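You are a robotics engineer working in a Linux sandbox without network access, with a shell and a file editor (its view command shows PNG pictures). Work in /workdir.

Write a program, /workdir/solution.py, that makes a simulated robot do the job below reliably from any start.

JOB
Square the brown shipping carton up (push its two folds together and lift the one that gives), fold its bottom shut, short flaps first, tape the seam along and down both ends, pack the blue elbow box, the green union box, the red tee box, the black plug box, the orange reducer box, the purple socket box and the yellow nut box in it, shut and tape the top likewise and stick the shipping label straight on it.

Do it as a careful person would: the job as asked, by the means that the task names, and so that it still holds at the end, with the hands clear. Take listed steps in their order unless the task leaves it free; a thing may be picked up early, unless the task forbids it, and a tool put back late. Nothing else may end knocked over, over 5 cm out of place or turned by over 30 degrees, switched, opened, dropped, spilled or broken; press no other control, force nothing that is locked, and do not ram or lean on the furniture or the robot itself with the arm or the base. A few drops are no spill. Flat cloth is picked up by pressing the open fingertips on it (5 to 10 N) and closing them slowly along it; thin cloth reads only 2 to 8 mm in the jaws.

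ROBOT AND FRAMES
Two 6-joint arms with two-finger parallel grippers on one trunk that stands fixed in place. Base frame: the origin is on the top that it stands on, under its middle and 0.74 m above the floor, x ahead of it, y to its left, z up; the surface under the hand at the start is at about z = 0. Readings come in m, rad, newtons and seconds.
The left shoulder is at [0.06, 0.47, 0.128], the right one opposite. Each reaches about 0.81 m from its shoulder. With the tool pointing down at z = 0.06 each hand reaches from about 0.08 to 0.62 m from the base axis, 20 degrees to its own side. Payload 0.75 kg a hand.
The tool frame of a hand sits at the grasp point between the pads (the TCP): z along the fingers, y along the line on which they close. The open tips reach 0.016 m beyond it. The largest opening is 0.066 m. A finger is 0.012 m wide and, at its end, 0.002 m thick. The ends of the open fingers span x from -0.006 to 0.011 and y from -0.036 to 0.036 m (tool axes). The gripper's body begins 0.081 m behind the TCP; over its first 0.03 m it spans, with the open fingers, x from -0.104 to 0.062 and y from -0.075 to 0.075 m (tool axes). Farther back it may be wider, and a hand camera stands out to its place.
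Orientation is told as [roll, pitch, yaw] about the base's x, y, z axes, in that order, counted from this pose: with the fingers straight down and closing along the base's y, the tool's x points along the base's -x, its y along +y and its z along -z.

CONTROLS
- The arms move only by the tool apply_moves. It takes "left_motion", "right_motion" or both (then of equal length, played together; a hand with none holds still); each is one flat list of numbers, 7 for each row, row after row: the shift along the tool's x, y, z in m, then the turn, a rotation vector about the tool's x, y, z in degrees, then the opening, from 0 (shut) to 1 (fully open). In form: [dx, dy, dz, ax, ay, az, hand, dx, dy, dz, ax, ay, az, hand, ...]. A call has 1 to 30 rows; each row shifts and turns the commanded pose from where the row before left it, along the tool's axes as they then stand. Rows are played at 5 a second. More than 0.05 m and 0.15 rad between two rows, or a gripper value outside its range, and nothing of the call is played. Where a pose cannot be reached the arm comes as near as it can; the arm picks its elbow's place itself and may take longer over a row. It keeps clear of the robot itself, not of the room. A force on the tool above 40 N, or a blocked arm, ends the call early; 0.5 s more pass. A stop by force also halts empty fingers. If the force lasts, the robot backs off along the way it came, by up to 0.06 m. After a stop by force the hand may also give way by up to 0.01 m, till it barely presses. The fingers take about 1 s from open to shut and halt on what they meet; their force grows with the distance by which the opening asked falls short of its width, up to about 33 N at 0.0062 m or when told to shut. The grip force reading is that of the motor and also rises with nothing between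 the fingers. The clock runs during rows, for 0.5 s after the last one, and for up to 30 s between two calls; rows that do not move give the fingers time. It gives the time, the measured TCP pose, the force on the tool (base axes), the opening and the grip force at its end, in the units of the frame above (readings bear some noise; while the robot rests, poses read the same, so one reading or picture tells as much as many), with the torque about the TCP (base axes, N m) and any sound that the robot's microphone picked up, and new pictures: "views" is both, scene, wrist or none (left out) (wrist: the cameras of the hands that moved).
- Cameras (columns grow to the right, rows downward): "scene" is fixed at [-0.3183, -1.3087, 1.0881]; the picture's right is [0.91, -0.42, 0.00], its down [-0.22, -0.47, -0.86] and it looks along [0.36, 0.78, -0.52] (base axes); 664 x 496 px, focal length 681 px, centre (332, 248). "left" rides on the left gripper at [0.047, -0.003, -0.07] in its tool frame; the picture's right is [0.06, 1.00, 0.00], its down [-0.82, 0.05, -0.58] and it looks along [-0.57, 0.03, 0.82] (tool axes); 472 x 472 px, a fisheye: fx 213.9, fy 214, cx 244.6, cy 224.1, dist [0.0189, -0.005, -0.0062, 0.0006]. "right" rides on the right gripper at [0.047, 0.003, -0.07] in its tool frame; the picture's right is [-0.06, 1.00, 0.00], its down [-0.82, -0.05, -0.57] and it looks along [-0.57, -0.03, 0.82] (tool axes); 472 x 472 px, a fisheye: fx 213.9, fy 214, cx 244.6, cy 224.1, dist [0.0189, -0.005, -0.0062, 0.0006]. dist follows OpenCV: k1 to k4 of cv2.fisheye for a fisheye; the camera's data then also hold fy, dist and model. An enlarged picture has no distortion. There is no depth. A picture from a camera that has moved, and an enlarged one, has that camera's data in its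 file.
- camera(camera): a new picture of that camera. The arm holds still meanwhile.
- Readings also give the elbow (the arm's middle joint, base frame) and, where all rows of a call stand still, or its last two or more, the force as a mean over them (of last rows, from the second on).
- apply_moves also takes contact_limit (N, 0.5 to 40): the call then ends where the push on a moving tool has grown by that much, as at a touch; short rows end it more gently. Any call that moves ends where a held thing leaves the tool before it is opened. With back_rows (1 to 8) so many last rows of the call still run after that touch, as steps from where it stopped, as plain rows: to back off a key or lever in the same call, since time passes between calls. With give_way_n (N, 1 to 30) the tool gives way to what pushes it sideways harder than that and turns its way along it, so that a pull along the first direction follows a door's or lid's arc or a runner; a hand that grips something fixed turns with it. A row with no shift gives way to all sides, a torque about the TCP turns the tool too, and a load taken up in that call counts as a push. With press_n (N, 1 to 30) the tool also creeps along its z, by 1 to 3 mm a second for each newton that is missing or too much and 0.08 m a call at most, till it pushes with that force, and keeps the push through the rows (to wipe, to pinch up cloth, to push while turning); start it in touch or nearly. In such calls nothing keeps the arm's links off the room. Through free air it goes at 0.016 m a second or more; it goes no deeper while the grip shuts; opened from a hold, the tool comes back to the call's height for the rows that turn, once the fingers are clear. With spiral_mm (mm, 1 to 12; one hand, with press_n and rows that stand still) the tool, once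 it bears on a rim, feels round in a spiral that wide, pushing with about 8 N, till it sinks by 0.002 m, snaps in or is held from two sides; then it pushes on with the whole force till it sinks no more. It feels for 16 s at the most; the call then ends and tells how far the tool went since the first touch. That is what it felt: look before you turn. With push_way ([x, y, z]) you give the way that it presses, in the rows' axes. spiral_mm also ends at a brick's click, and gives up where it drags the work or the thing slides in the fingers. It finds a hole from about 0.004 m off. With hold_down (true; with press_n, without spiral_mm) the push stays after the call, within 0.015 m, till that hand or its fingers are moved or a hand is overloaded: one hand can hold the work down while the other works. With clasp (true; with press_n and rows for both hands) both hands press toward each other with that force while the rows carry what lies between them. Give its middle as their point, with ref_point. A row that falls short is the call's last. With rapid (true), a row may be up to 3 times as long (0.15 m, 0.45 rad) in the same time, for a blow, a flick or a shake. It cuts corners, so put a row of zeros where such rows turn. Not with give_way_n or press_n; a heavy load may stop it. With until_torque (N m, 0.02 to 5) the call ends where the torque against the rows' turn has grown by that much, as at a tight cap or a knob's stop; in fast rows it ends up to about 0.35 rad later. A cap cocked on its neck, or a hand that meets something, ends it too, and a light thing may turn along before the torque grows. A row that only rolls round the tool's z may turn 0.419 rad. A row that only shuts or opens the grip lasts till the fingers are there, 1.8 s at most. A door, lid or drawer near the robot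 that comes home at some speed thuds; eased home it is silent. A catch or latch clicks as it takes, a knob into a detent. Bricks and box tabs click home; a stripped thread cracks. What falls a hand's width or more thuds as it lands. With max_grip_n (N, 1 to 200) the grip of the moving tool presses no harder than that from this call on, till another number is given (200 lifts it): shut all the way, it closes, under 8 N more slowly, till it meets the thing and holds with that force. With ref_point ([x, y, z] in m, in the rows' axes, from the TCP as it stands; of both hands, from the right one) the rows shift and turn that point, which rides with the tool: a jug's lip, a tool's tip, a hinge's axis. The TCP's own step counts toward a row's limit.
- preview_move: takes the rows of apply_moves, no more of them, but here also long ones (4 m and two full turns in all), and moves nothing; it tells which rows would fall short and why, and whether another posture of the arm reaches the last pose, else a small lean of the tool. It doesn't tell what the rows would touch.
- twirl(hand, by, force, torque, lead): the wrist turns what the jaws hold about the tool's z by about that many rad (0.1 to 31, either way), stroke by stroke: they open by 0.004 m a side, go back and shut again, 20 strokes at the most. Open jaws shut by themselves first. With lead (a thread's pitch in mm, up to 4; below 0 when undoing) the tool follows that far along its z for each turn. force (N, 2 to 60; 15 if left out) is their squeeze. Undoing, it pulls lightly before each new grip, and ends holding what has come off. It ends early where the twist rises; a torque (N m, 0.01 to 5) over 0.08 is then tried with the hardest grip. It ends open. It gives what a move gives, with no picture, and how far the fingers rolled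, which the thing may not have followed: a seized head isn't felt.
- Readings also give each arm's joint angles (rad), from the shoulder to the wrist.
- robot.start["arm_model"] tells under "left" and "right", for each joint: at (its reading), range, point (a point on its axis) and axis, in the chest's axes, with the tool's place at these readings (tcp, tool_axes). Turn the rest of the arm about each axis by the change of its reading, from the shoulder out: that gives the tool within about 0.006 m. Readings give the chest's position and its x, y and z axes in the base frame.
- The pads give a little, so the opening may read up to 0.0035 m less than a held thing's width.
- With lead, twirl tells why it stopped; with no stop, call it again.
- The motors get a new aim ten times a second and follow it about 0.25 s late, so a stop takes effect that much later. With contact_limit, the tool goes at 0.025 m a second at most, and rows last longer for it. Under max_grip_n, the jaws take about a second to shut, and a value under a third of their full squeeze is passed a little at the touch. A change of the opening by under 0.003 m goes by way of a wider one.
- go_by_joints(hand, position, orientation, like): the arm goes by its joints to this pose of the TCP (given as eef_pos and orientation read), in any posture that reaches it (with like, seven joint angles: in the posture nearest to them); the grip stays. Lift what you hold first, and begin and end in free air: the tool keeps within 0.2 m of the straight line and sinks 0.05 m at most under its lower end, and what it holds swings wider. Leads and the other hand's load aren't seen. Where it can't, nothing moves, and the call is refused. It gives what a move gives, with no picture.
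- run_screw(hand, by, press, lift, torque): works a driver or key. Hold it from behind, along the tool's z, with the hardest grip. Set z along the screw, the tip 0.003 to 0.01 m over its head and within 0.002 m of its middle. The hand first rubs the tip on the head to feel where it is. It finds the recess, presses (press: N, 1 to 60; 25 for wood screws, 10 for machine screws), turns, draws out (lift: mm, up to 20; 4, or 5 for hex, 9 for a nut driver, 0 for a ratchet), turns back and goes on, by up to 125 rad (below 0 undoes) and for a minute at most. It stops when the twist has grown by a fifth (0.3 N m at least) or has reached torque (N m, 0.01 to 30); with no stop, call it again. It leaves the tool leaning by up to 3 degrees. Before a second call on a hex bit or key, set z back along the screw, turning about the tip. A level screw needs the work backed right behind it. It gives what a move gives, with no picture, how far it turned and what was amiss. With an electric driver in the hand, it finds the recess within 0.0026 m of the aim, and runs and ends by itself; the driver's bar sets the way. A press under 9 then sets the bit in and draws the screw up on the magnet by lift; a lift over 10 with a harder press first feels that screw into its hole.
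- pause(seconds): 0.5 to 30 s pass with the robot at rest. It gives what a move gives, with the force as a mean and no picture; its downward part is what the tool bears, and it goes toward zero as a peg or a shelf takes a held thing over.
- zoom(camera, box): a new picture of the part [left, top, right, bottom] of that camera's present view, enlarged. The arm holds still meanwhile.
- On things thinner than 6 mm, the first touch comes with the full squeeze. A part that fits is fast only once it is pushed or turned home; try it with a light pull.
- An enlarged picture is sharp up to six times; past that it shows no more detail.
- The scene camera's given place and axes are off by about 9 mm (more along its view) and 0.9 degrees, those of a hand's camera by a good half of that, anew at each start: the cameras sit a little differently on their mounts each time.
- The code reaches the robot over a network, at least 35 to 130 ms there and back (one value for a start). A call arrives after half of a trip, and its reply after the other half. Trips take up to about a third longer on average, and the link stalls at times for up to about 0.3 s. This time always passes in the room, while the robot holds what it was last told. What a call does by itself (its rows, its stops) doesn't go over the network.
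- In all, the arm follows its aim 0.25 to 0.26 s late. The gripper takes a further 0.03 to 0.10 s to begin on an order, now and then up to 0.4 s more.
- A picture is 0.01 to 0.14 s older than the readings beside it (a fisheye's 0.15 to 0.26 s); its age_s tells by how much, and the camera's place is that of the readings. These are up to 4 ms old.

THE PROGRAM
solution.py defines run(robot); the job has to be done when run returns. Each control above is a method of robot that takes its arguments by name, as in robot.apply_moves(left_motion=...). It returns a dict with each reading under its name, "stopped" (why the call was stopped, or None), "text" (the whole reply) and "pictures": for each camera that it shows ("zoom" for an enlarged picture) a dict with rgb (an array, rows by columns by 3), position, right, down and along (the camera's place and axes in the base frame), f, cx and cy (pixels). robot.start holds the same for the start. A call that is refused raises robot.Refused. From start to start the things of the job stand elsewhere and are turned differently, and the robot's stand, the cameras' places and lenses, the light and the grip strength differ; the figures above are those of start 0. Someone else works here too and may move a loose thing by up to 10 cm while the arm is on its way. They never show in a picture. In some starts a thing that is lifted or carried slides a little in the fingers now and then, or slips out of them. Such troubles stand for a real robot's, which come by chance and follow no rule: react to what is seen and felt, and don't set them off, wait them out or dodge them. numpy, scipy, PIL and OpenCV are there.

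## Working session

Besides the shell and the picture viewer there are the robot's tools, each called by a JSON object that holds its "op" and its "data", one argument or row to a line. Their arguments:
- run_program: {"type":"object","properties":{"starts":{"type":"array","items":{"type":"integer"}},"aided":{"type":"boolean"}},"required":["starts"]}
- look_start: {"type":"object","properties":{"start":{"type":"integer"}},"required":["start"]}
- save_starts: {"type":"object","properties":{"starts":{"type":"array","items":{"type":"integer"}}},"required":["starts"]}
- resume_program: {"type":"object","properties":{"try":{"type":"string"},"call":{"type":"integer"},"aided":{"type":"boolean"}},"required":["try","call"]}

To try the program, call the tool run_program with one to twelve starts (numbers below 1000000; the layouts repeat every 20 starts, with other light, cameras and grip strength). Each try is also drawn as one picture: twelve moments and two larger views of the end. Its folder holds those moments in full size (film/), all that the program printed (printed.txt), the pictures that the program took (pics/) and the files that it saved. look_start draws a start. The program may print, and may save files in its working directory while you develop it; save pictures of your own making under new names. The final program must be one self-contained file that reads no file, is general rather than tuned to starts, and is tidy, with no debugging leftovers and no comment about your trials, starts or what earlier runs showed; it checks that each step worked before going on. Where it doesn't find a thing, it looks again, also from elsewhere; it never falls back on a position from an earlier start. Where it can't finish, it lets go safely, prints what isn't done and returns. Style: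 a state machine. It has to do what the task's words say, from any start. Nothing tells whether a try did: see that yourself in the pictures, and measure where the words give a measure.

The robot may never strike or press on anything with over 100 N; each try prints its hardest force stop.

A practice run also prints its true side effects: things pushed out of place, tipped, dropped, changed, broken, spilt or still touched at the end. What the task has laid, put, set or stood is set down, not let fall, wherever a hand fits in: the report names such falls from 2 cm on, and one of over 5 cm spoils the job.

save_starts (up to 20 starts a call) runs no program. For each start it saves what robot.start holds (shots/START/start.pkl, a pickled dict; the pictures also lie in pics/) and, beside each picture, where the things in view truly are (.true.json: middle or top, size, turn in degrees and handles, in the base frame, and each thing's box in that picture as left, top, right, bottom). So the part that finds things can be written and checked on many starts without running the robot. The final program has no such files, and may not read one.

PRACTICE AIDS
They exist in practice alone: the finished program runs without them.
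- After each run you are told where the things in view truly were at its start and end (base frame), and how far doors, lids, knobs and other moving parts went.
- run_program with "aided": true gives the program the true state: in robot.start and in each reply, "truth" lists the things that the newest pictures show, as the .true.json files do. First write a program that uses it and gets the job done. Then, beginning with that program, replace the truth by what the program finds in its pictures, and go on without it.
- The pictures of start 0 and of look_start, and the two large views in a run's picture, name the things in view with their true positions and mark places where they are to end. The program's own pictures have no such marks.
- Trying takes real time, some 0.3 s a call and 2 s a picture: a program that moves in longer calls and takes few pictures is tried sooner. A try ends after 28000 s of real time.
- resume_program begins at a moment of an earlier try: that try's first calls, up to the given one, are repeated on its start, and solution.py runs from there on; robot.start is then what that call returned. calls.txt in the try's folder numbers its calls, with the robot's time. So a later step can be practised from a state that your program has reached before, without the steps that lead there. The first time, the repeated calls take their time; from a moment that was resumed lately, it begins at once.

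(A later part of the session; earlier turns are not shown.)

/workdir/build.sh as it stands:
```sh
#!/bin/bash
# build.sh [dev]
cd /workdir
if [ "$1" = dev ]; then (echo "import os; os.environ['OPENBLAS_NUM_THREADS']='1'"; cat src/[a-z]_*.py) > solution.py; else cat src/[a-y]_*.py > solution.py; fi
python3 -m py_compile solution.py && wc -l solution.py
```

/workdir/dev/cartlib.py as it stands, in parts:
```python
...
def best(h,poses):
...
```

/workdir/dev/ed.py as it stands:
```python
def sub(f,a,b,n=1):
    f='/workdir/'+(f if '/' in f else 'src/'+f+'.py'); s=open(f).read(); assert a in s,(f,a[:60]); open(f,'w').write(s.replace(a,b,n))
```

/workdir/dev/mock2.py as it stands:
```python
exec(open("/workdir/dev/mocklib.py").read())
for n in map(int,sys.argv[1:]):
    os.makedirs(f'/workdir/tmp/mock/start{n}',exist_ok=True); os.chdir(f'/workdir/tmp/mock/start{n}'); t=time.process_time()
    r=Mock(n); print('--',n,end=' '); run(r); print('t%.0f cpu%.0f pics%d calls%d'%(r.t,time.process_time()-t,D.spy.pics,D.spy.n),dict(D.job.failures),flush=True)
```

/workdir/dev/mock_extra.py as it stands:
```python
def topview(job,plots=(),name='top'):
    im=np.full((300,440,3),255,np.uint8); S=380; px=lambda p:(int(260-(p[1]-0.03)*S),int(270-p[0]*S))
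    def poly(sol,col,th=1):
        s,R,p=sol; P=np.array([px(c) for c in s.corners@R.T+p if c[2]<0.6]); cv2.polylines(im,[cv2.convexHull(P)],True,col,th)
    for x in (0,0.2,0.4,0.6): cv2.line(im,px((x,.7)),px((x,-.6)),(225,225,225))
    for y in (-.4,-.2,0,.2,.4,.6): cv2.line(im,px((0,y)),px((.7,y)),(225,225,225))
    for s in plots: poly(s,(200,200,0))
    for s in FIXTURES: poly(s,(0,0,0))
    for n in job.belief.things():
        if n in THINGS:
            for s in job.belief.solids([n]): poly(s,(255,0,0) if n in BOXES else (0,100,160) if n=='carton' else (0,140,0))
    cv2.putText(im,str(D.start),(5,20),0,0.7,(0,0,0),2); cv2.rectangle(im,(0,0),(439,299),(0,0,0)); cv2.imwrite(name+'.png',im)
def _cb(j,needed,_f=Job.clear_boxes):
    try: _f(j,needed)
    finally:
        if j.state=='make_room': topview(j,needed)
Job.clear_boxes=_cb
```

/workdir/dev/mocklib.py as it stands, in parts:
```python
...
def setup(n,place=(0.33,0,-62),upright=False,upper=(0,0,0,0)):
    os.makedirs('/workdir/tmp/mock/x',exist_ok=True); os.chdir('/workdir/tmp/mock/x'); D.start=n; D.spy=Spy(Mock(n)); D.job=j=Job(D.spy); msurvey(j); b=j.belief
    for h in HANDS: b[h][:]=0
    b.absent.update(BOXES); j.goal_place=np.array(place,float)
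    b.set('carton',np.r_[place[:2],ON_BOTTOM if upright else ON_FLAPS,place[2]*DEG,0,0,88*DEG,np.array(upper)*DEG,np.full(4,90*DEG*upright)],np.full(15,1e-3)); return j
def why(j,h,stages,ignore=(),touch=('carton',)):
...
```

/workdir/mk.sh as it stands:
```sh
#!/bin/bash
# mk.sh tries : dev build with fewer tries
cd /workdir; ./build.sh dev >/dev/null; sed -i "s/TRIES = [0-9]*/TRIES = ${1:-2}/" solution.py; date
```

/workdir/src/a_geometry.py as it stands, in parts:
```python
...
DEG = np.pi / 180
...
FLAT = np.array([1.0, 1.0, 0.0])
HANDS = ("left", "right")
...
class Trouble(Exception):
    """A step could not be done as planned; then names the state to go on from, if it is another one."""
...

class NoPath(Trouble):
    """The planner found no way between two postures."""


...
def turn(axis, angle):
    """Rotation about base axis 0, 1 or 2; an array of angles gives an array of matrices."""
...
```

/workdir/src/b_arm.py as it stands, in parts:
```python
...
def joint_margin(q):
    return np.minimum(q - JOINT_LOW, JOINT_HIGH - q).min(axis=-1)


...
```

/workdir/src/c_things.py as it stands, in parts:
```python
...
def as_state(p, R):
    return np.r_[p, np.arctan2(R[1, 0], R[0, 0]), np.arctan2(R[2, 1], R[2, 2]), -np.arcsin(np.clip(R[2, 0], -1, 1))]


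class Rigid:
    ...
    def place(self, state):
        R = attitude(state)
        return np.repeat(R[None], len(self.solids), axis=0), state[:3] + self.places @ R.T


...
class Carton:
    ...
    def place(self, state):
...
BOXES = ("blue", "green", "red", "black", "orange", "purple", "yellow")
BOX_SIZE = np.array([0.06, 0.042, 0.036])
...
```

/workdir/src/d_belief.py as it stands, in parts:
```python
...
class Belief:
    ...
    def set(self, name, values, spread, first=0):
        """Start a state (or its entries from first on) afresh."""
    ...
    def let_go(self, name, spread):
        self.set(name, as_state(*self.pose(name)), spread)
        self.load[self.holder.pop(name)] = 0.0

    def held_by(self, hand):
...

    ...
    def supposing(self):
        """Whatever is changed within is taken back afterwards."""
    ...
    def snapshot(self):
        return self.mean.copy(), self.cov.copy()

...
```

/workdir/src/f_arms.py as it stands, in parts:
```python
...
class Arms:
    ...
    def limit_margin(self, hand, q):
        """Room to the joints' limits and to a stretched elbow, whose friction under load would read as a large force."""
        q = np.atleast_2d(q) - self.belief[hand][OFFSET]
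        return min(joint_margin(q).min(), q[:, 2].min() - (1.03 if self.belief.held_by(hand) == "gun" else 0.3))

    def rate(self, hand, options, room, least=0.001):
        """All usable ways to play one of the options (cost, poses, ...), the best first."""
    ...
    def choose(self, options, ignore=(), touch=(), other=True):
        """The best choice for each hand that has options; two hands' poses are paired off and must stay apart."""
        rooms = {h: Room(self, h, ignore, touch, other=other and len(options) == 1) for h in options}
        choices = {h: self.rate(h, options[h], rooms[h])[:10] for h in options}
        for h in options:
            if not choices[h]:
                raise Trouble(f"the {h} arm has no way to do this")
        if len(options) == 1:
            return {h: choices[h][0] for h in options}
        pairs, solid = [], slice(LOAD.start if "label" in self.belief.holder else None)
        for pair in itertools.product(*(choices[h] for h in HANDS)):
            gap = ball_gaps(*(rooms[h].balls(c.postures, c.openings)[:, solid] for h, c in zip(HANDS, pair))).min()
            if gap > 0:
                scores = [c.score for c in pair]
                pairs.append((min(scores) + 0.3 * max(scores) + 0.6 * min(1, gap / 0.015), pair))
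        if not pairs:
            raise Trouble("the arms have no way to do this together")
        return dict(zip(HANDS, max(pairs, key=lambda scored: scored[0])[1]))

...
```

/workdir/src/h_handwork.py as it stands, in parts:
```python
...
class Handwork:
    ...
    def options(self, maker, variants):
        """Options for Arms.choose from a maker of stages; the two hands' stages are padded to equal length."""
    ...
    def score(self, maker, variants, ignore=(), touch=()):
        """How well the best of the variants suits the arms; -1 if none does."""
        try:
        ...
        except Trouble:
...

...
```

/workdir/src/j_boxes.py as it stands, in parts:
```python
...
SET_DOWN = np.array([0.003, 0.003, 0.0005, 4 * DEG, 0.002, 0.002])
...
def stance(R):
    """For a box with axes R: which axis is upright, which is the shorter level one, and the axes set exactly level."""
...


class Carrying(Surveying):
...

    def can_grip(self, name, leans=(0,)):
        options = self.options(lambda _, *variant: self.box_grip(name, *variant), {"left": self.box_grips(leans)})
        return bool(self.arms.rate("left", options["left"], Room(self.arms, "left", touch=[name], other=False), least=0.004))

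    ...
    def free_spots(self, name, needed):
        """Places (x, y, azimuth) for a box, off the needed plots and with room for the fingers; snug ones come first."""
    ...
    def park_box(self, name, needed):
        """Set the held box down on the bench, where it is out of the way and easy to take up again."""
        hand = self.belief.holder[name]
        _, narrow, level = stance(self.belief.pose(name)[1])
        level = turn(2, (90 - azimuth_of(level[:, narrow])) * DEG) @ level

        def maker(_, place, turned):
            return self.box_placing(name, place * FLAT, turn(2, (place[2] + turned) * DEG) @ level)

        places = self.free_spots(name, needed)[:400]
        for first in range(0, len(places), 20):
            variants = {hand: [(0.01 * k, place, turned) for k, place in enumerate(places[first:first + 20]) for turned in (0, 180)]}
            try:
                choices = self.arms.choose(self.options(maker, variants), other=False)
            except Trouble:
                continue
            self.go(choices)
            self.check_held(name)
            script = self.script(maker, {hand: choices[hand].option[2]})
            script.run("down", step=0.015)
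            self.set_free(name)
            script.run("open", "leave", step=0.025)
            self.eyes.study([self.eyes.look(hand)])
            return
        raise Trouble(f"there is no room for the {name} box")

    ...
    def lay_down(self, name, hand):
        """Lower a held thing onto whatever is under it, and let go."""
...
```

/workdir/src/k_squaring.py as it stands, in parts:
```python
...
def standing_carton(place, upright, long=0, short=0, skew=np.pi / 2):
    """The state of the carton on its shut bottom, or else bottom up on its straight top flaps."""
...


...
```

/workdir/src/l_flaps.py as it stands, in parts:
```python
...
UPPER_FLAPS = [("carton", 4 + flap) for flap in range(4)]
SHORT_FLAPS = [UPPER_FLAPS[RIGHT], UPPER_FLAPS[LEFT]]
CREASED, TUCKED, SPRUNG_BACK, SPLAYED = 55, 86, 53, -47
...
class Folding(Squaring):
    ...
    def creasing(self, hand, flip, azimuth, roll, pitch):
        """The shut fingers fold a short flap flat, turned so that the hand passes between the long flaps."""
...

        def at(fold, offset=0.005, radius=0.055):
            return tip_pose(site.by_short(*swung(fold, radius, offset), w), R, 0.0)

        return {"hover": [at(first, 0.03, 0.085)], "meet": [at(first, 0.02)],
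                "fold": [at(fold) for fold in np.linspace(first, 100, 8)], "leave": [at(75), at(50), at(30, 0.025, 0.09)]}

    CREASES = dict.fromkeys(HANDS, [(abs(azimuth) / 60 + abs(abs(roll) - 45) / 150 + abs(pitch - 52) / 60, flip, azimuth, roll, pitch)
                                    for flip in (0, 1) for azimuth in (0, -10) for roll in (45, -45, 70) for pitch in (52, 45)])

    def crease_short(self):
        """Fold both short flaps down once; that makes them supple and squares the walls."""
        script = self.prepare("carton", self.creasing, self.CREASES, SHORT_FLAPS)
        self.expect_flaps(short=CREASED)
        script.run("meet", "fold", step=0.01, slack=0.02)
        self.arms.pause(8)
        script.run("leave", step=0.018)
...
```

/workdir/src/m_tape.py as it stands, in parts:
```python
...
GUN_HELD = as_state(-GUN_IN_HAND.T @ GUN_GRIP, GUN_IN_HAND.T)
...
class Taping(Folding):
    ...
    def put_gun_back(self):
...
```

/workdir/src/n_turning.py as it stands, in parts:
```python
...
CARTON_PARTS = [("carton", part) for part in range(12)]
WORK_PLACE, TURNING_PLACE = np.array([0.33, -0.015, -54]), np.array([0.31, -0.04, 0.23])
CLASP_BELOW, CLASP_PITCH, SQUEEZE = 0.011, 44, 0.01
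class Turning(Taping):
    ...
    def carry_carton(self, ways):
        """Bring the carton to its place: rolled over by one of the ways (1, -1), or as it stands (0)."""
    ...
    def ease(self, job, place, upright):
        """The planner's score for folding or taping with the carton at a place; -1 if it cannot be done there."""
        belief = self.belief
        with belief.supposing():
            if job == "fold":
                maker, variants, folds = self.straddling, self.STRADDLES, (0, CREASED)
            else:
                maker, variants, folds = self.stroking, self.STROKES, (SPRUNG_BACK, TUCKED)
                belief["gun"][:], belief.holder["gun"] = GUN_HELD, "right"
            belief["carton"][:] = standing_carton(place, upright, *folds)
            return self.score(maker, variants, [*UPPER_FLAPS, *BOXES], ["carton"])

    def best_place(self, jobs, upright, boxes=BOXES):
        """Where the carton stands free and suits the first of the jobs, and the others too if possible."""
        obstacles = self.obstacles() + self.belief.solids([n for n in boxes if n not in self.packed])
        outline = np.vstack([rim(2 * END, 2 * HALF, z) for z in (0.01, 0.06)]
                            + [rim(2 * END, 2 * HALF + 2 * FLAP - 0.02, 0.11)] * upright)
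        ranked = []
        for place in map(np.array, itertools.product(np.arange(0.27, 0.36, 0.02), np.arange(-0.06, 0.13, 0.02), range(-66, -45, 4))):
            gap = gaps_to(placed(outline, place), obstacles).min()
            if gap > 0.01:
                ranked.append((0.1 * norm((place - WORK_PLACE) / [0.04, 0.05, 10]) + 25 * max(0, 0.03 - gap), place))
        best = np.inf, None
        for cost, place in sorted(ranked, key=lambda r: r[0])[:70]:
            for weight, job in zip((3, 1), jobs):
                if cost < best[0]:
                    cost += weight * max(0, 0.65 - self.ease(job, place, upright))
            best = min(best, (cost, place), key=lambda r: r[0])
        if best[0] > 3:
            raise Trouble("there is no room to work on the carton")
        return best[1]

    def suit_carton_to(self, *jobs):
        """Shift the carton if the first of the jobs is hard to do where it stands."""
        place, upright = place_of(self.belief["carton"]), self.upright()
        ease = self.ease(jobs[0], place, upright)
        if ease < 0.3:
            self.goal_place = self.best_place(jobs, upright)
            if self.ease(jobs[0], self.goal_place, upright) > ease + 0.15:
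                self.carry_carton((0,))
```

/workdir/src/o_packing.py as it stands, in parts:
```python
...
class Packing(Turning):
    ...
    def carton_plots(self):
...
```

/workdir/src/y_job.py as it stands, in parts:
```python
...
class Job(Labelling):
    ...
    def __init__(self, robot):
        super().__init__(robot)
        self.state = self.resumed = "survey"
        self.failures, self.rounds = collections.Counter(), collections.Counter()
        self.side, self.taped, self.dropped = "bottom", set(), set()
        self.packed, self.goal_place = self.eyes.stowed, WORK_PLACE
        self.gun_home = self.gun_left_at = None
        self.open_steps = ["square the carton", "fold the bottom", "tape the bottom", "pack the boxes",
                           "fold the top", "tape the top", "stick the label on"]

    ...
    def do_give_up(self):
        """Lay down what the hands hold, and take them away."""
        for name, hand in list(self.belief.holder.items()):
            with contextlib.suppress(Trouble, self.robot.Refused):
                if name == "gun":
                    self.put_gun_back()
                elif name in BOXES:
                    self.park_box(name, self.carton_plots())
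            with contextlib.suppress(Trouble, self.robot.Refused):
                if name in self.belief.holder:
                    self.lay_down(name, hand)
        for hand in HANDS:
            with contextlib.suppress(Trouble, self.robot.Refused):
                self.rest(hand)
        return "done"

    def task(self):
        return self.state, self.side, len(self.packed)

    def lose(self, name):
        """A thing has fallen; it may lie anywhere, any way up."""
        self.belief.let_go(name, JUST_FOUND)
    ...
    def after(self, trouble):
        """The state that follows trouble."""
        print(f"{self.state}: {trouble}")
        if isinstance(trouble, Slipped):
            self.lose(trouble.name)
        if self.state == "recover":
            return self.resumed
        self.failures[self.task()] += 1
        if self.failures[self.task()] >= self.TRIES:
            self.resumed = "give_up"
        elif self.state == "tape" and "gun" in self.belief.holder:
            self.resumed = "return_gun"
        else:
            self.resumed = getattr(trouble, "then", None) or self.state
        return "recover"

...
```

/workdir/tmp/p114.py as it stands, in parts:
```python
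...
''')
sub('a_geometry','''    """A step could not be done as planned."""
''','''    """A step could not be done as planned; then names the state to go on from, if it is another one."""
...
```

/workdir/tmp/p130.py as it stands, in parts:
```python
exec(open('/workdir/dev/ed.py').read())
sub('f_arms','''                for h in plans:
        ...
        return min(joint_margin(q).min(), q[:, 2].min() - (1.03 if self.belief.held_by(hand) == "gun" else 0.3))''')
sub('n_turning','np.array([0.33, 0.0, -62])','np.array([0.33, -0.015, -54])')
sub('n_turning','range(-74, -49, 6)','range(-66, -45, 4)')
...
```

```bash
cd /workdir && cat > tmp/p131.py <<'E'
exec(open('/workdir/dev/ed.py').read())
sub('y_job','''        for name, hand in list(self.belief.holder.items()):
            with contextlib.suppress(Trouble, self.robot.Refused):
                if name == "gun":
                    self.put_gun_back()
                elif name in BOXES:
                    self.park_box(name, self.carton_plots())
            with contextlib.suppress(Trouble, self.robot.Refused):
                if name in self.belief.holder:
                    self.lay_down(name, hand)
''','''        for hand in HANDS:
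            with contextlib.suppress(Trouble, self.robot.Refused):
                if self.belief.held_by(hand) == "gun":
                    self.put_gun_back()
                elif self.belief.held_by(hand) in BOXES:
                    self.park_box(self.belief.held_by(hand), self.carton_plots())
            with contextlib.suppress(Trouble, self.robot.Refused):
                if self.belief.held_by(hand):
                    self.lay_down(self.belief.held_by(hand), hand)
''')
sub('j_boxes','''        places = self.free_spots(name, needed)[:400]
        for first in range(0, len(places), 20):
            variants = {hand: [(0.01 * k, place, turned) for k, place in enumerate(places[first:first + 20]) for turned in (0, 180)]}
            try:
                choices = self.arms.choose(self.options(maker, variants), other=False)
            except Trouble:
                continue
''','''        def easy_to_take(place):
            with self.belief.supposing():
                self.belief.let_go(name, SET_DOWN)
                self.belief[name][:] = as_state(place * FLAT + BOX_SIZE[stance(level)[0]] / 2 * Z, turn(2, place[2] * DEG) @ level)
                return self.can_grip(name, least=0.008)

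        places = self.free_spots(name, needed)[:400]
        for first in range(0, len(places), 10):
            variants = {hand: [(0.01 * k, place, turned) for k, place in enumerate(filter(easy_to_take, places[first:first + 10]))
                               for turned in (0, 180)]}
            if not variants[hand] or self.score(maker, variants) == -1:
                continue
            choices = self.arms.choose(self.options(maker, variants), other=False)
''')
sub('j_boxes','def can_grip(self, name, leans=(0,)):','def can_grip(self, name, leans=(0,), least=0.004):')
sub('j_boxes','other=False), least=0.004))','other=False), least))')
sub('f_arms','''        choices = {h: self.rate(h, options[h], rooms[h])[:10] for h in options}
        for h in options:
            if''','''        choices = {}
        for h in options:
            choices[h] = self.rate(h, options[h], rooms[h])[:10]
            if''')
sub('f_arms','''q[:, 2].min() - (1.03 if self.belief.held_by(hand) == "gun" else 0.3))''','''elbow)''')
sub('f_arms','''        return min(joint_margin(q).min(), elbow)''','''        elbow = 0.65 * (q[:, 2].min() - 0.92) if self.belief.held_by(hand) == "gun" else q[:, 2].min() - 0.3
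        return min(joint_margin(q).min(), elbow)''')
sub('n_turning','''            if job == "fold":
                maker, variants, folds = self.straddling, self.STRADDLES, (0, CREASED)
            else:
                maker, variants, folds = self.stroking, self.STROKES, (SPRUNG_BACK, TUCKED)
                belief["gun"][:], belief.holder["gun"] = GUN_HELD, "right"
            belief["carton"][:] = standing_carton(place, upright, *folds)
            return self.score(maker, variants, [*UPPER_FLAPS, *BOXES], ["carton"])
''','''            if job == "fold":
                steps = [(self.creasing, self.CREASES, (0, 0)), (self.straddling, self.STRADDLES, (0, CREASED))]
            else:
                steps = [(self.stroking, self.STROKES, (SPRUNG_BACK, TUCKED))]
                belief["gun"][:], belief.holder["gun"] = GUN_HELD, "right"
            scores = []
            for maker, variants, folds in steps:
                belief["carton"][:] = standing_carton(place, upright, *folds)
                scores.append(self.score(maker, variants, [*UPPER_FLAPS, *BOXES], ["carton"]))
            return min(scores)
''')
sub('n_turning','np.arange(0.27, 0.36, 0.02), np.arange(-0.06, 0.13, 0.02), range(-66, -45, 4))','np.arange(0.29, 0.38, 0.02), np.arange(-0.06, 0.11, 0.02), range(-62, -33, 4))')
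sub('n_turning','np.array([0.33, -0.015, -54])','np.array([0.33, -0.025, -52])')
sub('n_turning','[:70]','[:100]')
E
python3 tmp/p131.py; grep -n "def supposing" -A14 src/d_belief.py; grep -n "def let_go" -A12 src/d_belief.py; ./mk.sh 3; time (python3 dev/mock2.py 0 2 8 > tmp/mk_a.txt 2>&1 & python3 dev/mock2.py 16 5 18 > tmp/mk_b.txt 2>&1; wait); cat tmp/mk_a.txt tmp/mk_b.txt | cut -c1-200; grep place tmp/mock/start{0,2,8,16,5,18}/log.txt | sed 's/np.float64//g'
```

```text
155:    def supposing(self):
156-        """Whatever is changed within is taken back afterwards."""
157-        before, holder, absent = self.snapshot(), dict(self.holder), set(self.absent)
158-        try:
159-            yield
160-        finally:
161-            self.restore(before)
162-            self.holder, self.absent = holder, absent
163-
164-    def snapshot(self):
165-        return self.mean.copy(), self.cov.copy()
166-
167-    def restore(self, snapshot):
168-        self.mean, self.cov = snapshot[0].copy(), snapshot[1].copy()
169-
85:    def let_go(self, name, spread):
86-        self.set(name, as_state(*self.pose(name)), spread)
87-        self.load[self.holder.pop(name)] = 0.0
88-
89-    def held_by(self, hand):
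90-        return next((name for name, holder in self.holder.items() if holder == hand and name in THINGS), None)
91-
92-    def spread(self, name):
93-        return np.sqrt(np.diag(self.cov)[self.slot[name]])
94-
95-    def note_posture(self, hand, q):
96-        """The part of an arm's error that no model explains fades as its joints travel."""
97-        keep = np.exp(-np.abs(q - self.read[hand]).sum() / 1.5)
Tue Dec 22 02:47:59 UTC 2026
-- 0 fold: the right arm has no way to do this
fold: the right arm has no way to do this
fold: the right arm has no way to do this
fold: the right arm has no way to do this
fold: the right arm has no way to do this
Not done: fold the bottom, tape the bottom, pack the boxes, fold the top, tape the top, stick the label on
t209 cpu17 pics56 calls100 {('fold', 'bottom', 0): 5}
-- 2 fold: the right arm has no way to do this
fold: the right arm has no way to do this
fold: the right arm has no way to do this
fold: the right arm has no way to do this
fold: the right arm has no way to do this
Not done: fold the bottom, tape the bottom, pack the boxes, fold the top, tape the top, stick the label on
t180 cpu16 pics46 calls82 {('fold', 'bottom', 0): 5}
-- 8 The carton is packed, sealed and labelled.
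t840 cpu36 pics173 calls318 {}
-- 16 The carton is packed, sealed and labelled.
t888 cpu120 pics179 calls330 {}
-- 5 The carton is packed, sealed and labelled.
t856 cpu23 pics173 calls319 {}
-- 18 The carton is packed, sealed and labelled.
t841 cpu32 pics173 calls317 {}
tmp/mock/start0/log.txt:#4 t3    place ('fold', 'tape') [  0.33   0.02 -46.  ] [(0.66), (0.85)]
tmp/mock/start2/log.txt:#4 t3    place ('fold', 'tape') [  0.33   0.02 -46.  ] [(0.66), (0.82)]
tmp/mock/start8/log.txt:#4 t5    place ('fold', 'tape') [  0.35   0.   -50.  ] [(0.78), (0.74)]
tmp/mock/start8/log.txt:#136 t362    place ('fold', 'tape') [  0.35   0.   -46.  ] [(0.72), (0.9)]
tmp/mock/start16/log.txt:#4 t3    place ('fold', 'tape') [  0.33   0.06 -54.  ] [(0.78), -1]
tmp/mock/start16/log.txt:#109 t275    place ('tape',) [  0.35   0.04 -38.  ] [(0.95)]
tmp/mock/start16/log.txt:#153 t411    place ('fold', 'tape') [  0.31   0.06 -42.  ] [(0.82), (0.57)]
tmp/mock/start5/log.txt:#4 t3    place ('fold', 'tape') [  0.33  -0.02 -54.  ] [(0.96), (0.91)]
tmp/mock/start5/log.txt:#136 t370    place ('fold', 'tape') [  0.33  -0.02 -50.  ] [(0.67), (0.9)]
tmp/mock/start18/log.txt:#4 t3    place ('fold', 'tape') [  0.31   0.   -50.  ] [(0.95), (0.89)]
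tmp/mock/start18/log.txt:#145 t385    place ('fold', 'tape') [  0.33   0.02 -46.  ] [(0.81), (0.9)]
real	2m57.385s
user	4m3.207s
sys	0m2.636s
```

```bash
cd /workdir && cat > tmp/p132.py <<'E'
exec(open('/workdir/dev/ed.py').read())
sub('d_belief','''        before, holder, absent = self.snapshot(), dict(self.holder), set(self.absent)''','''        before, kept = self.snapshot(), (dict(self.holder), dict(self.load), set(self.absent))''')
sub('d_belief','''self.holder, self.absent = holder, absent''','''self.holder, self.load, self.absent = kept''')
sub('n_turning','''[(self.creasing, self.CREASES, (0, 0)), (self.straddling, self.STRADDLES, (0, CREASED))]''','''[(self.creasing, self.CREASES, (0, 0), SHORT_FLAPS), (self.straddling, self.STRADDLES, (0, CREASED), UPPER_FLAPS)]''')
sub('n_turning','(SPRUNG_BACK, TUCKED))]','(SPRUNG_BACK, TUCKED), UPPER_FLAPS)]')
sub('n_turning','for maker, variants, folds in steps','for maker, variants, folds, flaps in steps')
sub('n_turning','[*UPPER_FLAPS, *BOXES], ["carton"]))','[*flaps, *BOXES], ["carton"]))')
E
python3 tmp/p132.py; cat > tmp/t4.py <<'E'
exec(open('/workdir/dev/mocklib.py').read())
for place in ((0.33,0.02,-46),(0.33,0.02,-50)):
  j=setup(0,place,0); print(place)
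  for az in (0,-10,10):
    for roll in (45,-45,70):
        for pitch in (52,45):
            print(az,roll,pitch,*[why(j,'right',j.creasing('right',f,az,roll,pitch),SHORT_FLAPS) for f in (0,1)],sep='  ||  ') if pitch==45 or roll==45 else 0
E
python3 tmp/t4.py
```

```text
(0.33, 0.02, -46)
0  ||  45  ||  52  ||  out of reach  ||  out of reach
0  ||  45  ||  45  ||  out of reach  ||  out of reach
0  ||  -45  ||  45  ||  out of reach  ||  out of reach
0  ||  70  ||  45  ||  out of reach  ||  out of reach
-10  ||  45  ||  52  ||  out of reach  ||  m0.05 j2@hover0 g22@hover0 | m-0.10 j4@hover0 g22@hover0
-10  ||  45  ||  45  ||  m0.14 j2@hover0 g23@fold7 | m-0.04 j4@hover0 g23@fold7  ||  m0.25 j2@hover0 g17@fold7 | m-0.01 j4@hover0 g17@fold7
-10  ||  -45  ||  45  ||  m0.23 j2@hover0 g19@fold7 | m-0.02 j4@hover0 g19@fold7  ||  m0.17 j2@hover0 g23@fold7 | m-0.03 j4@hover0 g23@fold7
-10  ||  70  ||  45  ||  m0.13 j2@hover0 g9@fold7 | m-0.05 j4@hover0 g9@fold7  ||  m0.04 j5@leave2 g17@fold7 | m-0.01 j4@hover0 g17@fold7
10  ||  45  ||  52  ||  out of reach  ||  out of reach
10  ||  45  ||  45  ||  out of reach  ||  out of reach
10  ||  -45  ||  45  ||  out of reach  ||  out of reach
10  ||  70  ||  45  ||  out of reach  ||  out of reach
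(0.33, 0.02, -50)
0  ||  45  ||  52  ||  out of reach  ||  out of reach
0  ||  45  ||  45  ||  out of reach  ||  m0.12 j2@hover0 g24@fold7 | m-0.12 j4@hover0 g24@fold7
0  ||  -45  ||  45  ||  m0.09 j2@hover0 g23@fold7 | m-0.13 j4@hover0 g23@fold7  ||  m-0.07 j2@hover0 g18@fold7 | m-0.18 j4@hover0 g18@fold7
0  ||  70  ||  45  ||  out of reach  ||  m0.07 j5@leave2 g4@hover0 | m-0.12 j4@hover0 g4@hover0
-10  ||  45  ||  52  ||  m0.32 j2@hover0 g27@fold7 | m0.03 j4@hover0 g27@fold7  ||  m0.39 j2@hover0 g23@fold7 | m0.06 j4@hover0 g23@fold7
-10  ||  45  ||  45  ||  m0.44 j2@hover0 g23@fold7 | m0.09 j4@hover0 g23@fold7  ||  m0.48 j4@hover0 g17@fold7 | m0.11 j4@hover0 g17@fold7
-10  ||  -45  ||  45  ||  m0.47 j4@hover0 g19@fold7 | m0.11 j4@hover0 g19@fold7  ||  m0.46 j2@hover0 g23@fold7 | m0.10 j4@hover0 g23@fold7
-10  ||  70  ||  45  ||  m0.44 j2@hover0 g9@fold7 | m0.03 j5@leave2 g9@fold7  ||  m0.05 j5@leave2 g17@fold7 | m0.11 j4@hover0 g17@fold7
10  ||  45  ||  52  ||  out of reach  ||  out of reach
10  ||  45  ||  45  ||  out of reach  ||  out of reach
10  ||  -45  ||  45  ||  out of reach  ||  out of reach
10  ||  70  ||  45  ||  out of reach  ||  out of reach
```

```bash
cd /workdir && cat > tmp/p133.py <<'E'
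exec(open('/workdir/dev/ed.py').read())
sub('l_flaps','for azimuth in (0, -10) for roll','for azimuth in (0, -10, -18) for roll')
sub('n_turning','def best_place(self, jobs, upright, boxes=BOXES):','def best_place(self, jobs, upright, boxes=BOXES, wanted=0.75):')
sub('n_turning','max(0, 0.65 - self.ease','max(0, wanted - self.ease')
sub('n_turning','if best[0] > 3:','if best[0] > 4:')
sub('n_turning','''    def suit_carton_to(self, *jobs):
        """Shift the carton if the first of the jobs is hard to do where it stands."""''','''    def suit_carton_to(self, *jobs):
        """Shift the carton if the first of the jobs is hard to do where it stands, or has proved so."""''')
sub('n_turning','''        if ease < 0.3:
            self.goal_place = self.best_place(jobs, upright)
            if self.ease(jobs[0], self.goal_place, upright) > ease + 0.15:
                self.carry_carton((0,))
''','''        if ease < 0.35 or self.cramped:
            self.goal_place = self.best_place(jobs[:1] if self.cramped else jobs, upright, wanted=0.95 if self.cramped else 0.75)
            if self.cramped or self.ease(jobs[0], self.goal_place, upright) > ease + 0.15:
                self.cramped = False
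                self.carry_carton((0,))
''')
sub('a_geometry','''class NoPath(Trouble):''','''class NoWay(Trouble):
    """The arms cannot take the poses that a piece of work needs."""


class NoPath(Trouble):''')
sub('f_arms','raise Trouble(f"the {h} arm has no way','raise NoWay(f"the {h} arm has no way')
sub('f_arms','raise Trouble("the arms have no way','raise NoWay("the arms have no way')
sub('y_job','''        self.failures[self.task()] += 1
''','''        self.cramped = isinstance(trouble, NoWay) and self.state in ("fold", "splay", "tape")
        self.failures[self.task()] += 1
''')
sub('y_job','self.gun_home = self.gun_left_at = None','self.gun_home = self.gun_left_at = None\n        self.cramped = False')
E
python3 tmp/p133.py; ./mk.sh 3; time (python3 dev/mock2.py 0 2 8 > tmp/mk_a.txt 2>&1 & python3 dev/mock2.py 16  18 > tmp/mk_b.txt 2>&1; wait); cat tmp/mk_a.txt tmp/mk_b.txt | cut -c1-200; grep place tmp/mock/start{0,2,8,16,18}/log.txt | sed 's/np.float64//g'
```

```text
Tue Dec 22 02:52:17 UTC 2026
-- 0 The carton is packed, sealed and labelled.
t849 cpu38 pics178 calls326 {}
-- 2 The carton is packed, sealed and labelled.
t850 cpu42 pics173 calls320 {}
-- 8 The carton is packed, sealed and labelled.
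t841 cpu45 pics173 calls318 {}
-- 16 The carton is packed, sealed and labelled.
t888 cpu153 pics179 calls330 {}
-- 18 The carton is packed, sealed and labelled.
t841 cpu38 pics173 calls317 {}
tmp/mock/start0/log.txt:#4 t3    place ('fold', 'tape') [  0.35   0.   -50.  ] [(0.78), (0.86)]
tmp/mock/start0/log.txt:#151 t377    place ('fold', 'tape') [  0.35   0.   -46.  ] [(0.79), (0.9)]
tmp/mock/start2/log.txt:#4 t3    place ('fold', 'tape') [  0.31   0.02 -46.  ] [(0.79), (0.81)]
tmp/mock/start2/log.txt:#137 t369    place ('fold', 'tape') [  0.33   0.02 -46.  ] [(0.8), (0.9)]
tmp/mock/start8/log.txt:#4 t5    place ('fold', 'tape') [  0.35   0.   -50.  ] [(0.78), (0.74)]
tmp/mock/start8/log.txt:#136 t367    place ('fold', 'tape') [  0.33   0.   -42.  ] [(0.85), (0.91)]
tmp/mock/start16/log.txt:#4 t3    place ('fold', 'tape') [  0.33   0.06 -54.  ] [(0.78), -1]
tmp/mock/start16/log.txt:#109 t274    place ('tape',) [  0.35   0.04 -38.  ] [(0.95)]
tmp/mock/start16/log.txt:#153 t410    place ('fold', 'tape') [  0.31   0.06 -42.  ] [(0.82), (0.57)]
tmp/mock/start18/log.txt:#4 t3    place ('fold', 'tape') [  0.31   0.   -50.  ] [(0.95), (0.89)]
tmp/mock/start18/log.txt:#145 t385    place ('fold', 'tape') [  0.33   0.02 -46.  ] [(0.81), (0.9)]
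real	3m15.026s
user	5m14.749s
sys	0m2.638s
```

```bash
cd /workdir && echo '{"truth":1,"snap":["peel","lay","near","draw","middle","tear"],"stop":[]}' > tmp/cfg.json && df -h /workdir | tail -1 && free -m | head -2 && du -sh runs
```

```text
/dev/vda        252G  4.0G   78G   5% /
               total        used        free      shared  buff/cache   available
Mem:            3991         306        3691          13         220        3685
2.2G	runs
```

{"op": "run_program", "data": {
  "starts": [0,1,2,3,4,5,6,7,8,9],
  "aided": true
}}

```text
start 0: the program ran to its end; ended at 172 s after 74 calls; force stops 0; side effects: none; picture: runs/080_start0/film.png
truly, at the start (base frame, m): brown shipping carton middle [0.282, 0.129, 0.002], turned -74.0 degrees; blue elbow box middle [0.271, 0.304, 0.018], turned 67.0 degrees; brown shipping carton inside top [0.239, 0.117, 0.079], turned -74.0 degrees; green union box middle [0.476, 0.09, 0.018], turned 132.0 degrees; red tee box middle [0.359, 0.332, 0.018], turned 120.0 degrees; black plug box middle [0.463, 0.178, 0.018], turned 139.0 degrees; orange reducer box middle [0.188, 0.378, 0.018], turned -2.0 degrees; purple socket box middle [0.523, 0.38, 0.018], turned -111.0 degrees; yellow nut box middle [0.285, 0.446, 0.018], turned 159.0 degrees; shipping label middle [0.268, -0.219, 0.075], turned -90.0 degrees; red tape gun middle [0.382, -0.39, 0.029], turned -13.0 degrees; label feeder middle [0.294, -0.219, 0.038], turned -90.0 degrees; brown shipping carton left top flap middle [0.354, 0.185, 0.008], turned to 0.0 degrees (shut 90.0, open 0.0); brown shipping carton front top flap middle [0.367, 0.152, 0.002], turned to 0.0 degrees (shut 90.0, open 0.0); brown shipping carton left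 wall middle [0.272, 0.162, 0.008], turned to 2.0 degrees (shut 90.0, open 0.0); orange t-shirt middle [0.23, -0.793, 0.026]
truly, at the end (base frame, m): brown shipping carton middle [0.282, 0.129, 0.002], turned -74.0 degrees; blue elbow box middle [0.271, 0.304, 0.018], turned 67.0 degrees; brown shipping carton inside top [0.239, 0.117, 0.079], turned -74.0 degrees; green union box middle [0.476, 0.09, 0.018], turned 132.0 degrees; red tee box middle [0.359, 0.332, 0.018], turned 120.0 degrees; black plug box middle [0.463, 0.178, 0.018], turned 139.0 degrees; orange reducer box middle [0.188, 0.378, 0.018], turned -2.0 degrees; purple socket box middle [0.523, 0.38, 0.018], turned -111.0 degrees; yellow nut box middle [0.285, 0.446, 0.018], turned 159.0 degrees; shipping label middle [0.268, -0.219, 0.075], turned -90.0 degrees; red tape gun middle [0.382, -0.39, 0.029], turned -13.0 degrees; label feeder middle [0.294, -0.219, 0.038], turned -90.0 degrees; brown shipping carton left top flap middle [0.354, 0.185, 0.008], turned to 0.0 degrees (shut 90.0, open 0.0); brown shipping carton left wall middle [0.272, 0.162, 0.008], turned to 2.0 degrees (shut 90.0, open 0.0); brown shipping carton left bottom flap middle [0.191, 0.14, 0.008], turned to 0.0 degrees (shut 90.0, open 0.0); brown shipping carton front bottom flap middle [0.196, 0.105, 0.002], turned to 0.0 degrees (shut 90.0, open 0.0)
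truly, parts that move: brown shipping carton left top flap turns from 90 (shut) to 0 (open) degrees: 0 at the start, 0 to 0 on the way, 0 at the end; brown shipping carton front top flap turns from 90 (shut) to 0 (open) degrees: 0 at the start, 0 to 0 on the way, 0 at the end; brown shipping carton left wall turns from 90 (shut) to 0 (open) degrees: 2 at the start, 2 to 2 on the way, 2 at the end; brown shipping carton left bottom flap turns from 90 (shut) to 0 (open) degrees: 0 at the start, 0 to 0 on the way, 0 at the end; brown shipping carton front bottom flap turns from 90 (shut) to 0 (open) degrees: 0 at the start, 0 to 0 on the way, 0 at the end; brown shipping carton back bottom flap turns from 90 (shut) to 0 (open) degrees: 0 at the start, 0 to 0 on the way, 0 at the end; brown shipping carton back wall turns from 90 (shut) to 0 (open) degrees: 178 at the start, 178 to 178 on the way, 178 at the end; brown shipping carton right wall turns from 90 (shut) to 0 (open) degrees: 2 at the start, 2 to 2 on the way, 2 at the end
make_room: a hand jammed at 'down'
make_room: a hand jammed at 'down'
make_room: a hand jammed at 'down'
Not done: square the carton, fold the bottom, tape the bottom, pack the boxes, fold the top, tape the top, stick the label on

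start 1: the program ran to its end; ended at 1242 s after 682 calls; force stops 0; side effects: none; picture: runs/080_start1/film.png
truly, at the start (base frame, m): brown shipping carton middle [0.18, 0.066, 0.002], turned -86.0 degrees; blue elbow box middle [0.288, 0.231, 0.018], turned 93.0 degrees; brown shipping carton inside top [0.135, 0.062, 0.079], turned -86.0 degrees; green union box middle [0.455, 0.255, 0.018], turned 0.0 degrees; red tee box middle [0.179, 0.283, 0.018], turned -67.0 degrees; black plug box middle [0.384, 0.334, 0.018], turned 122.0 degrees; orange reducer box middle [0.074, 0.299, 0.018], turned -124.0 degrees; purple socket box middle [0.064, 0.202, 0.018], turned 83.0 degrees; yellow nut box middle [0.294, 0.379, 0.018], turned 58.0 degrees; shipping label middle [0.297, -0.29, 0.075], turned -74.0 degrees; brown shipping carton back top flap middle [0.28, -0.077, 0.011], turned to 0.0 degrees (shut 90.0, open 0.0); brown shipping carton front top flap middle [0.268, 0.072, 0.002], turned to 0.0 degrees (shut 90.0, open 0.0); brown shipping carton left top flap middle [0.262, 0.107, 0.008], turned to 0.0 degrees (shut 90.0, open 0.0); brown shipping carton back wall middle [0.191, -0.084, 0.011], turned to 178.0 degrees (shut 90.0, open 0.0); brown shipping carton left wall middle [0.177, 0.101, 0.008], turned to 2.0 degrees (shut 90.0, open 0.0); carton leaflet middle [0.547, -0.044, 0.133], turned -93.0 degrees
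truly, at the end (base frame, m): brown shipping carton middle [0.373, -0.007, 0.052], turned -67.0 degrees; red tee box middle [0.322, -0.001, 0.024], turned -156.0 degrees; black plug box middle [0.345, -0.051, 0.024], turned 24.0 degrees; orange reducer box middle [0.074, 0.299, 0.018], turned -124.0 degrees; purple socket box middle [0.031, 0.224, 0.018], turned 90.0 degrees; yellow nut box middle [0.3, 0.432, 0.018], turned 91.0 degrees; shipping label middle [0.297, -0.29, 0.075], turned -74.0 degrees; red tape gun middle [0.346, -0.462, 0.029], turned 14.0 degrees; label feeder middle [0.322, -0.283, 0.038], turned -74.0 degrees; brown shipping carton right top flap middle [0.348, -0.143, 0.137], turned to 0.0 degrees (shut 90.0, open 0.0); brown shipping carton right wall middle [0.348, -0.143, 0.052], turned to 87.5 degrees (shut 90.0, open 0.0); brown shipping carton back top flap middle [0.209, -0.085, 0.129], turned to -47.0 degrees (shut 90.0, open 0.0); brown shipping carton left top flap middle [0.26, 0.062, 0.137], turned to 0.0 degrees (shut 90.0, open 0.0); brown shipping carton back wall middle [0.235, -0.074, 0.052], turned to 92.5 degrees (shut 90.0, open 0.0); brown shipping carton left wall middle [0.26, 0.062, 0.052], turned to 87.5 degrees (shut 90.0, open 0.0); brown shipping carton front top flap middle [0.4, 0.004, 0.128], turned to -48.9 degrees (shut 90.0, open 0.0)
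truly, parts that move: brown shipping carton back top flap turns from 90 (shut) to 0 (open) degrees: 0 at the start, -81.1 to 0.1 on the way, -47 at the end; brown shipping carton front top flap turns from 90 (shut) to 0 (open) degrees: 0 at the start, -84.4 to 1 on the way, -48.9 at the end; brown shipping carton left top flap turns from 90 (shut) to 0 (open) degrees: 0 at the start, 0 to 0 on the way, 0 at the end; brown shipping carton back wall turns from 90 (shut) to 0 (open) degrees: 178 at the start, 47.5 to 178 on the way, 92.5 at the end; brown shipping carton left wall turns from 90 (shut) to 0 (open) degrees: 2 at the start, 2 to 132.5 on the way, 87.5 at the end; brown shipping carton right top flap turns from 90 (shut) to 0 (open) degrees: -0 at the start, -0 to -0 on the way, 0 at the end; brown shipping carton right wall turns from 90 (shut) to 0 (open) degrees: 2 at the start, 2 to 132.5 on the way, 87.5 at the end; brown shipping carton left bottom flap turns from 90 (shut) to 0 (open) degrees: 0 at the start, 0 to 100.7 on the way, 89.7 at the end
pack: the black is not to be seen
pack: the black is not to be seen
pack: the black is not to be seen
Not done: pack the boxes, fold the top, tape the top, stick the label on

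start 2: the program ran to its end; ended at 723 s after 365 calls; force stops 0; side effects: none; picture: runs/080_start2/film.png
truly, at the start (base frame, m): brown shipping carton middle [0.307, 0.112, 0.002], turned -79.0 degrees; blue elbow box middle [0.214, 0.41, 0.018], turned -96.0 degrees; brown shipping carton inside top [0.263, 0.104, 0.079], turned -79.0 degrees; green union box middle [0.561, 0.32, 0.018], turned 167.0 degrees; red tee box middle [0.405, 0.283, 0.018], turned 99.0 degrees; black plug box middle [0.303, 0.304, 0.018], turned -114.0 degrees; orange reducer box middle [0.426, 0.385, 0.018], turned -32.0 degrees; purple socket box middle [0.118, 0.233, 0.018], turned -48.0 degrees; yellow nut box middle [0.39, 0.498, 0.018], turned 64.0 degrees; shipping label middle [0.34, -0.22, 0.075], turned -94.0 degrees; red tape gun middle [0.337, -0.429, 0.029], turned 22.0 degrees; label feeder middle [0.366, -0.222, 0.038], turned -94.0 degrees; brown shipping carton left wall middle [0.3, 0.147, 0.008], turned to 2.0 degrees (shut 90.0, open 0.0); brown shipping carton left top flap middle [0.384, 0.163, 0.008], turned to 0.0 degrees (shut 90.0, open 0.0); brown shipping carton left bottom flap middle [0.217, 0.131, 0.008], turned to 0.0 degrees (shut 90.0, open 0.0); brown shipping carton front top flap middle [0.394, 0.129, 0.002], turned to 0.0 degrees (shut 90.0, open 0.0)
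truly, at the end (base frame, m): brown shipping carton middle [0.377, 0.046, 0.052], turned -49.0 degrees; blue elbow box middle [0.214, 0.41, 0.018], turned -96.0 degrees; brown shipping carton inside top [0.319, -0.004, 0.008], turned -49.0 degrees; green union box middle [0.561, 0.32, 0.018], turned 167.0 degrees; red tee box middle [0.491, 0.477, 0.018], turned 91.0 degrees; black plug box middle [0.342, 0.417, 0.018], turned 1.0 degrees; orange reducer box middle [0.449, 0.402, 0.018], turned -59.0 degrees; purple socket box middle [0.118, 0.233, 0.018], turned -48.0 degrees; yellow nut box middle [0.39, 0.498, 0.018], turned 64.0 degrees; shipping label middle [0.34, -0.22, 0.075], turned -94.0 degrees; red tape gun middle [0.338, -0.431, 0.029], turned 26.0 degrees; label feeder middle [0.366, -0.222, 0.038], turned -94.0 degrees; brown shipping carton right top flap middle [0.395, -0.091, 0.137], turned to -0.0 degrees (shut 90.0, open 0.0); brown shipping carton left top flap middle [0.248, 0.078, 0.137], turned to 0.0 degrees (shut 90.0, open 0.0); brown shipping carton right wall middle [0.395, -0.091, 0.052], turned to 87.5 degrees (shut 90.0, open 0.0); brown shipping carton back top flap middle [0.243, -0.079, 0.127], turned to -50.7 degrees (shut 90.0, open 0.0)
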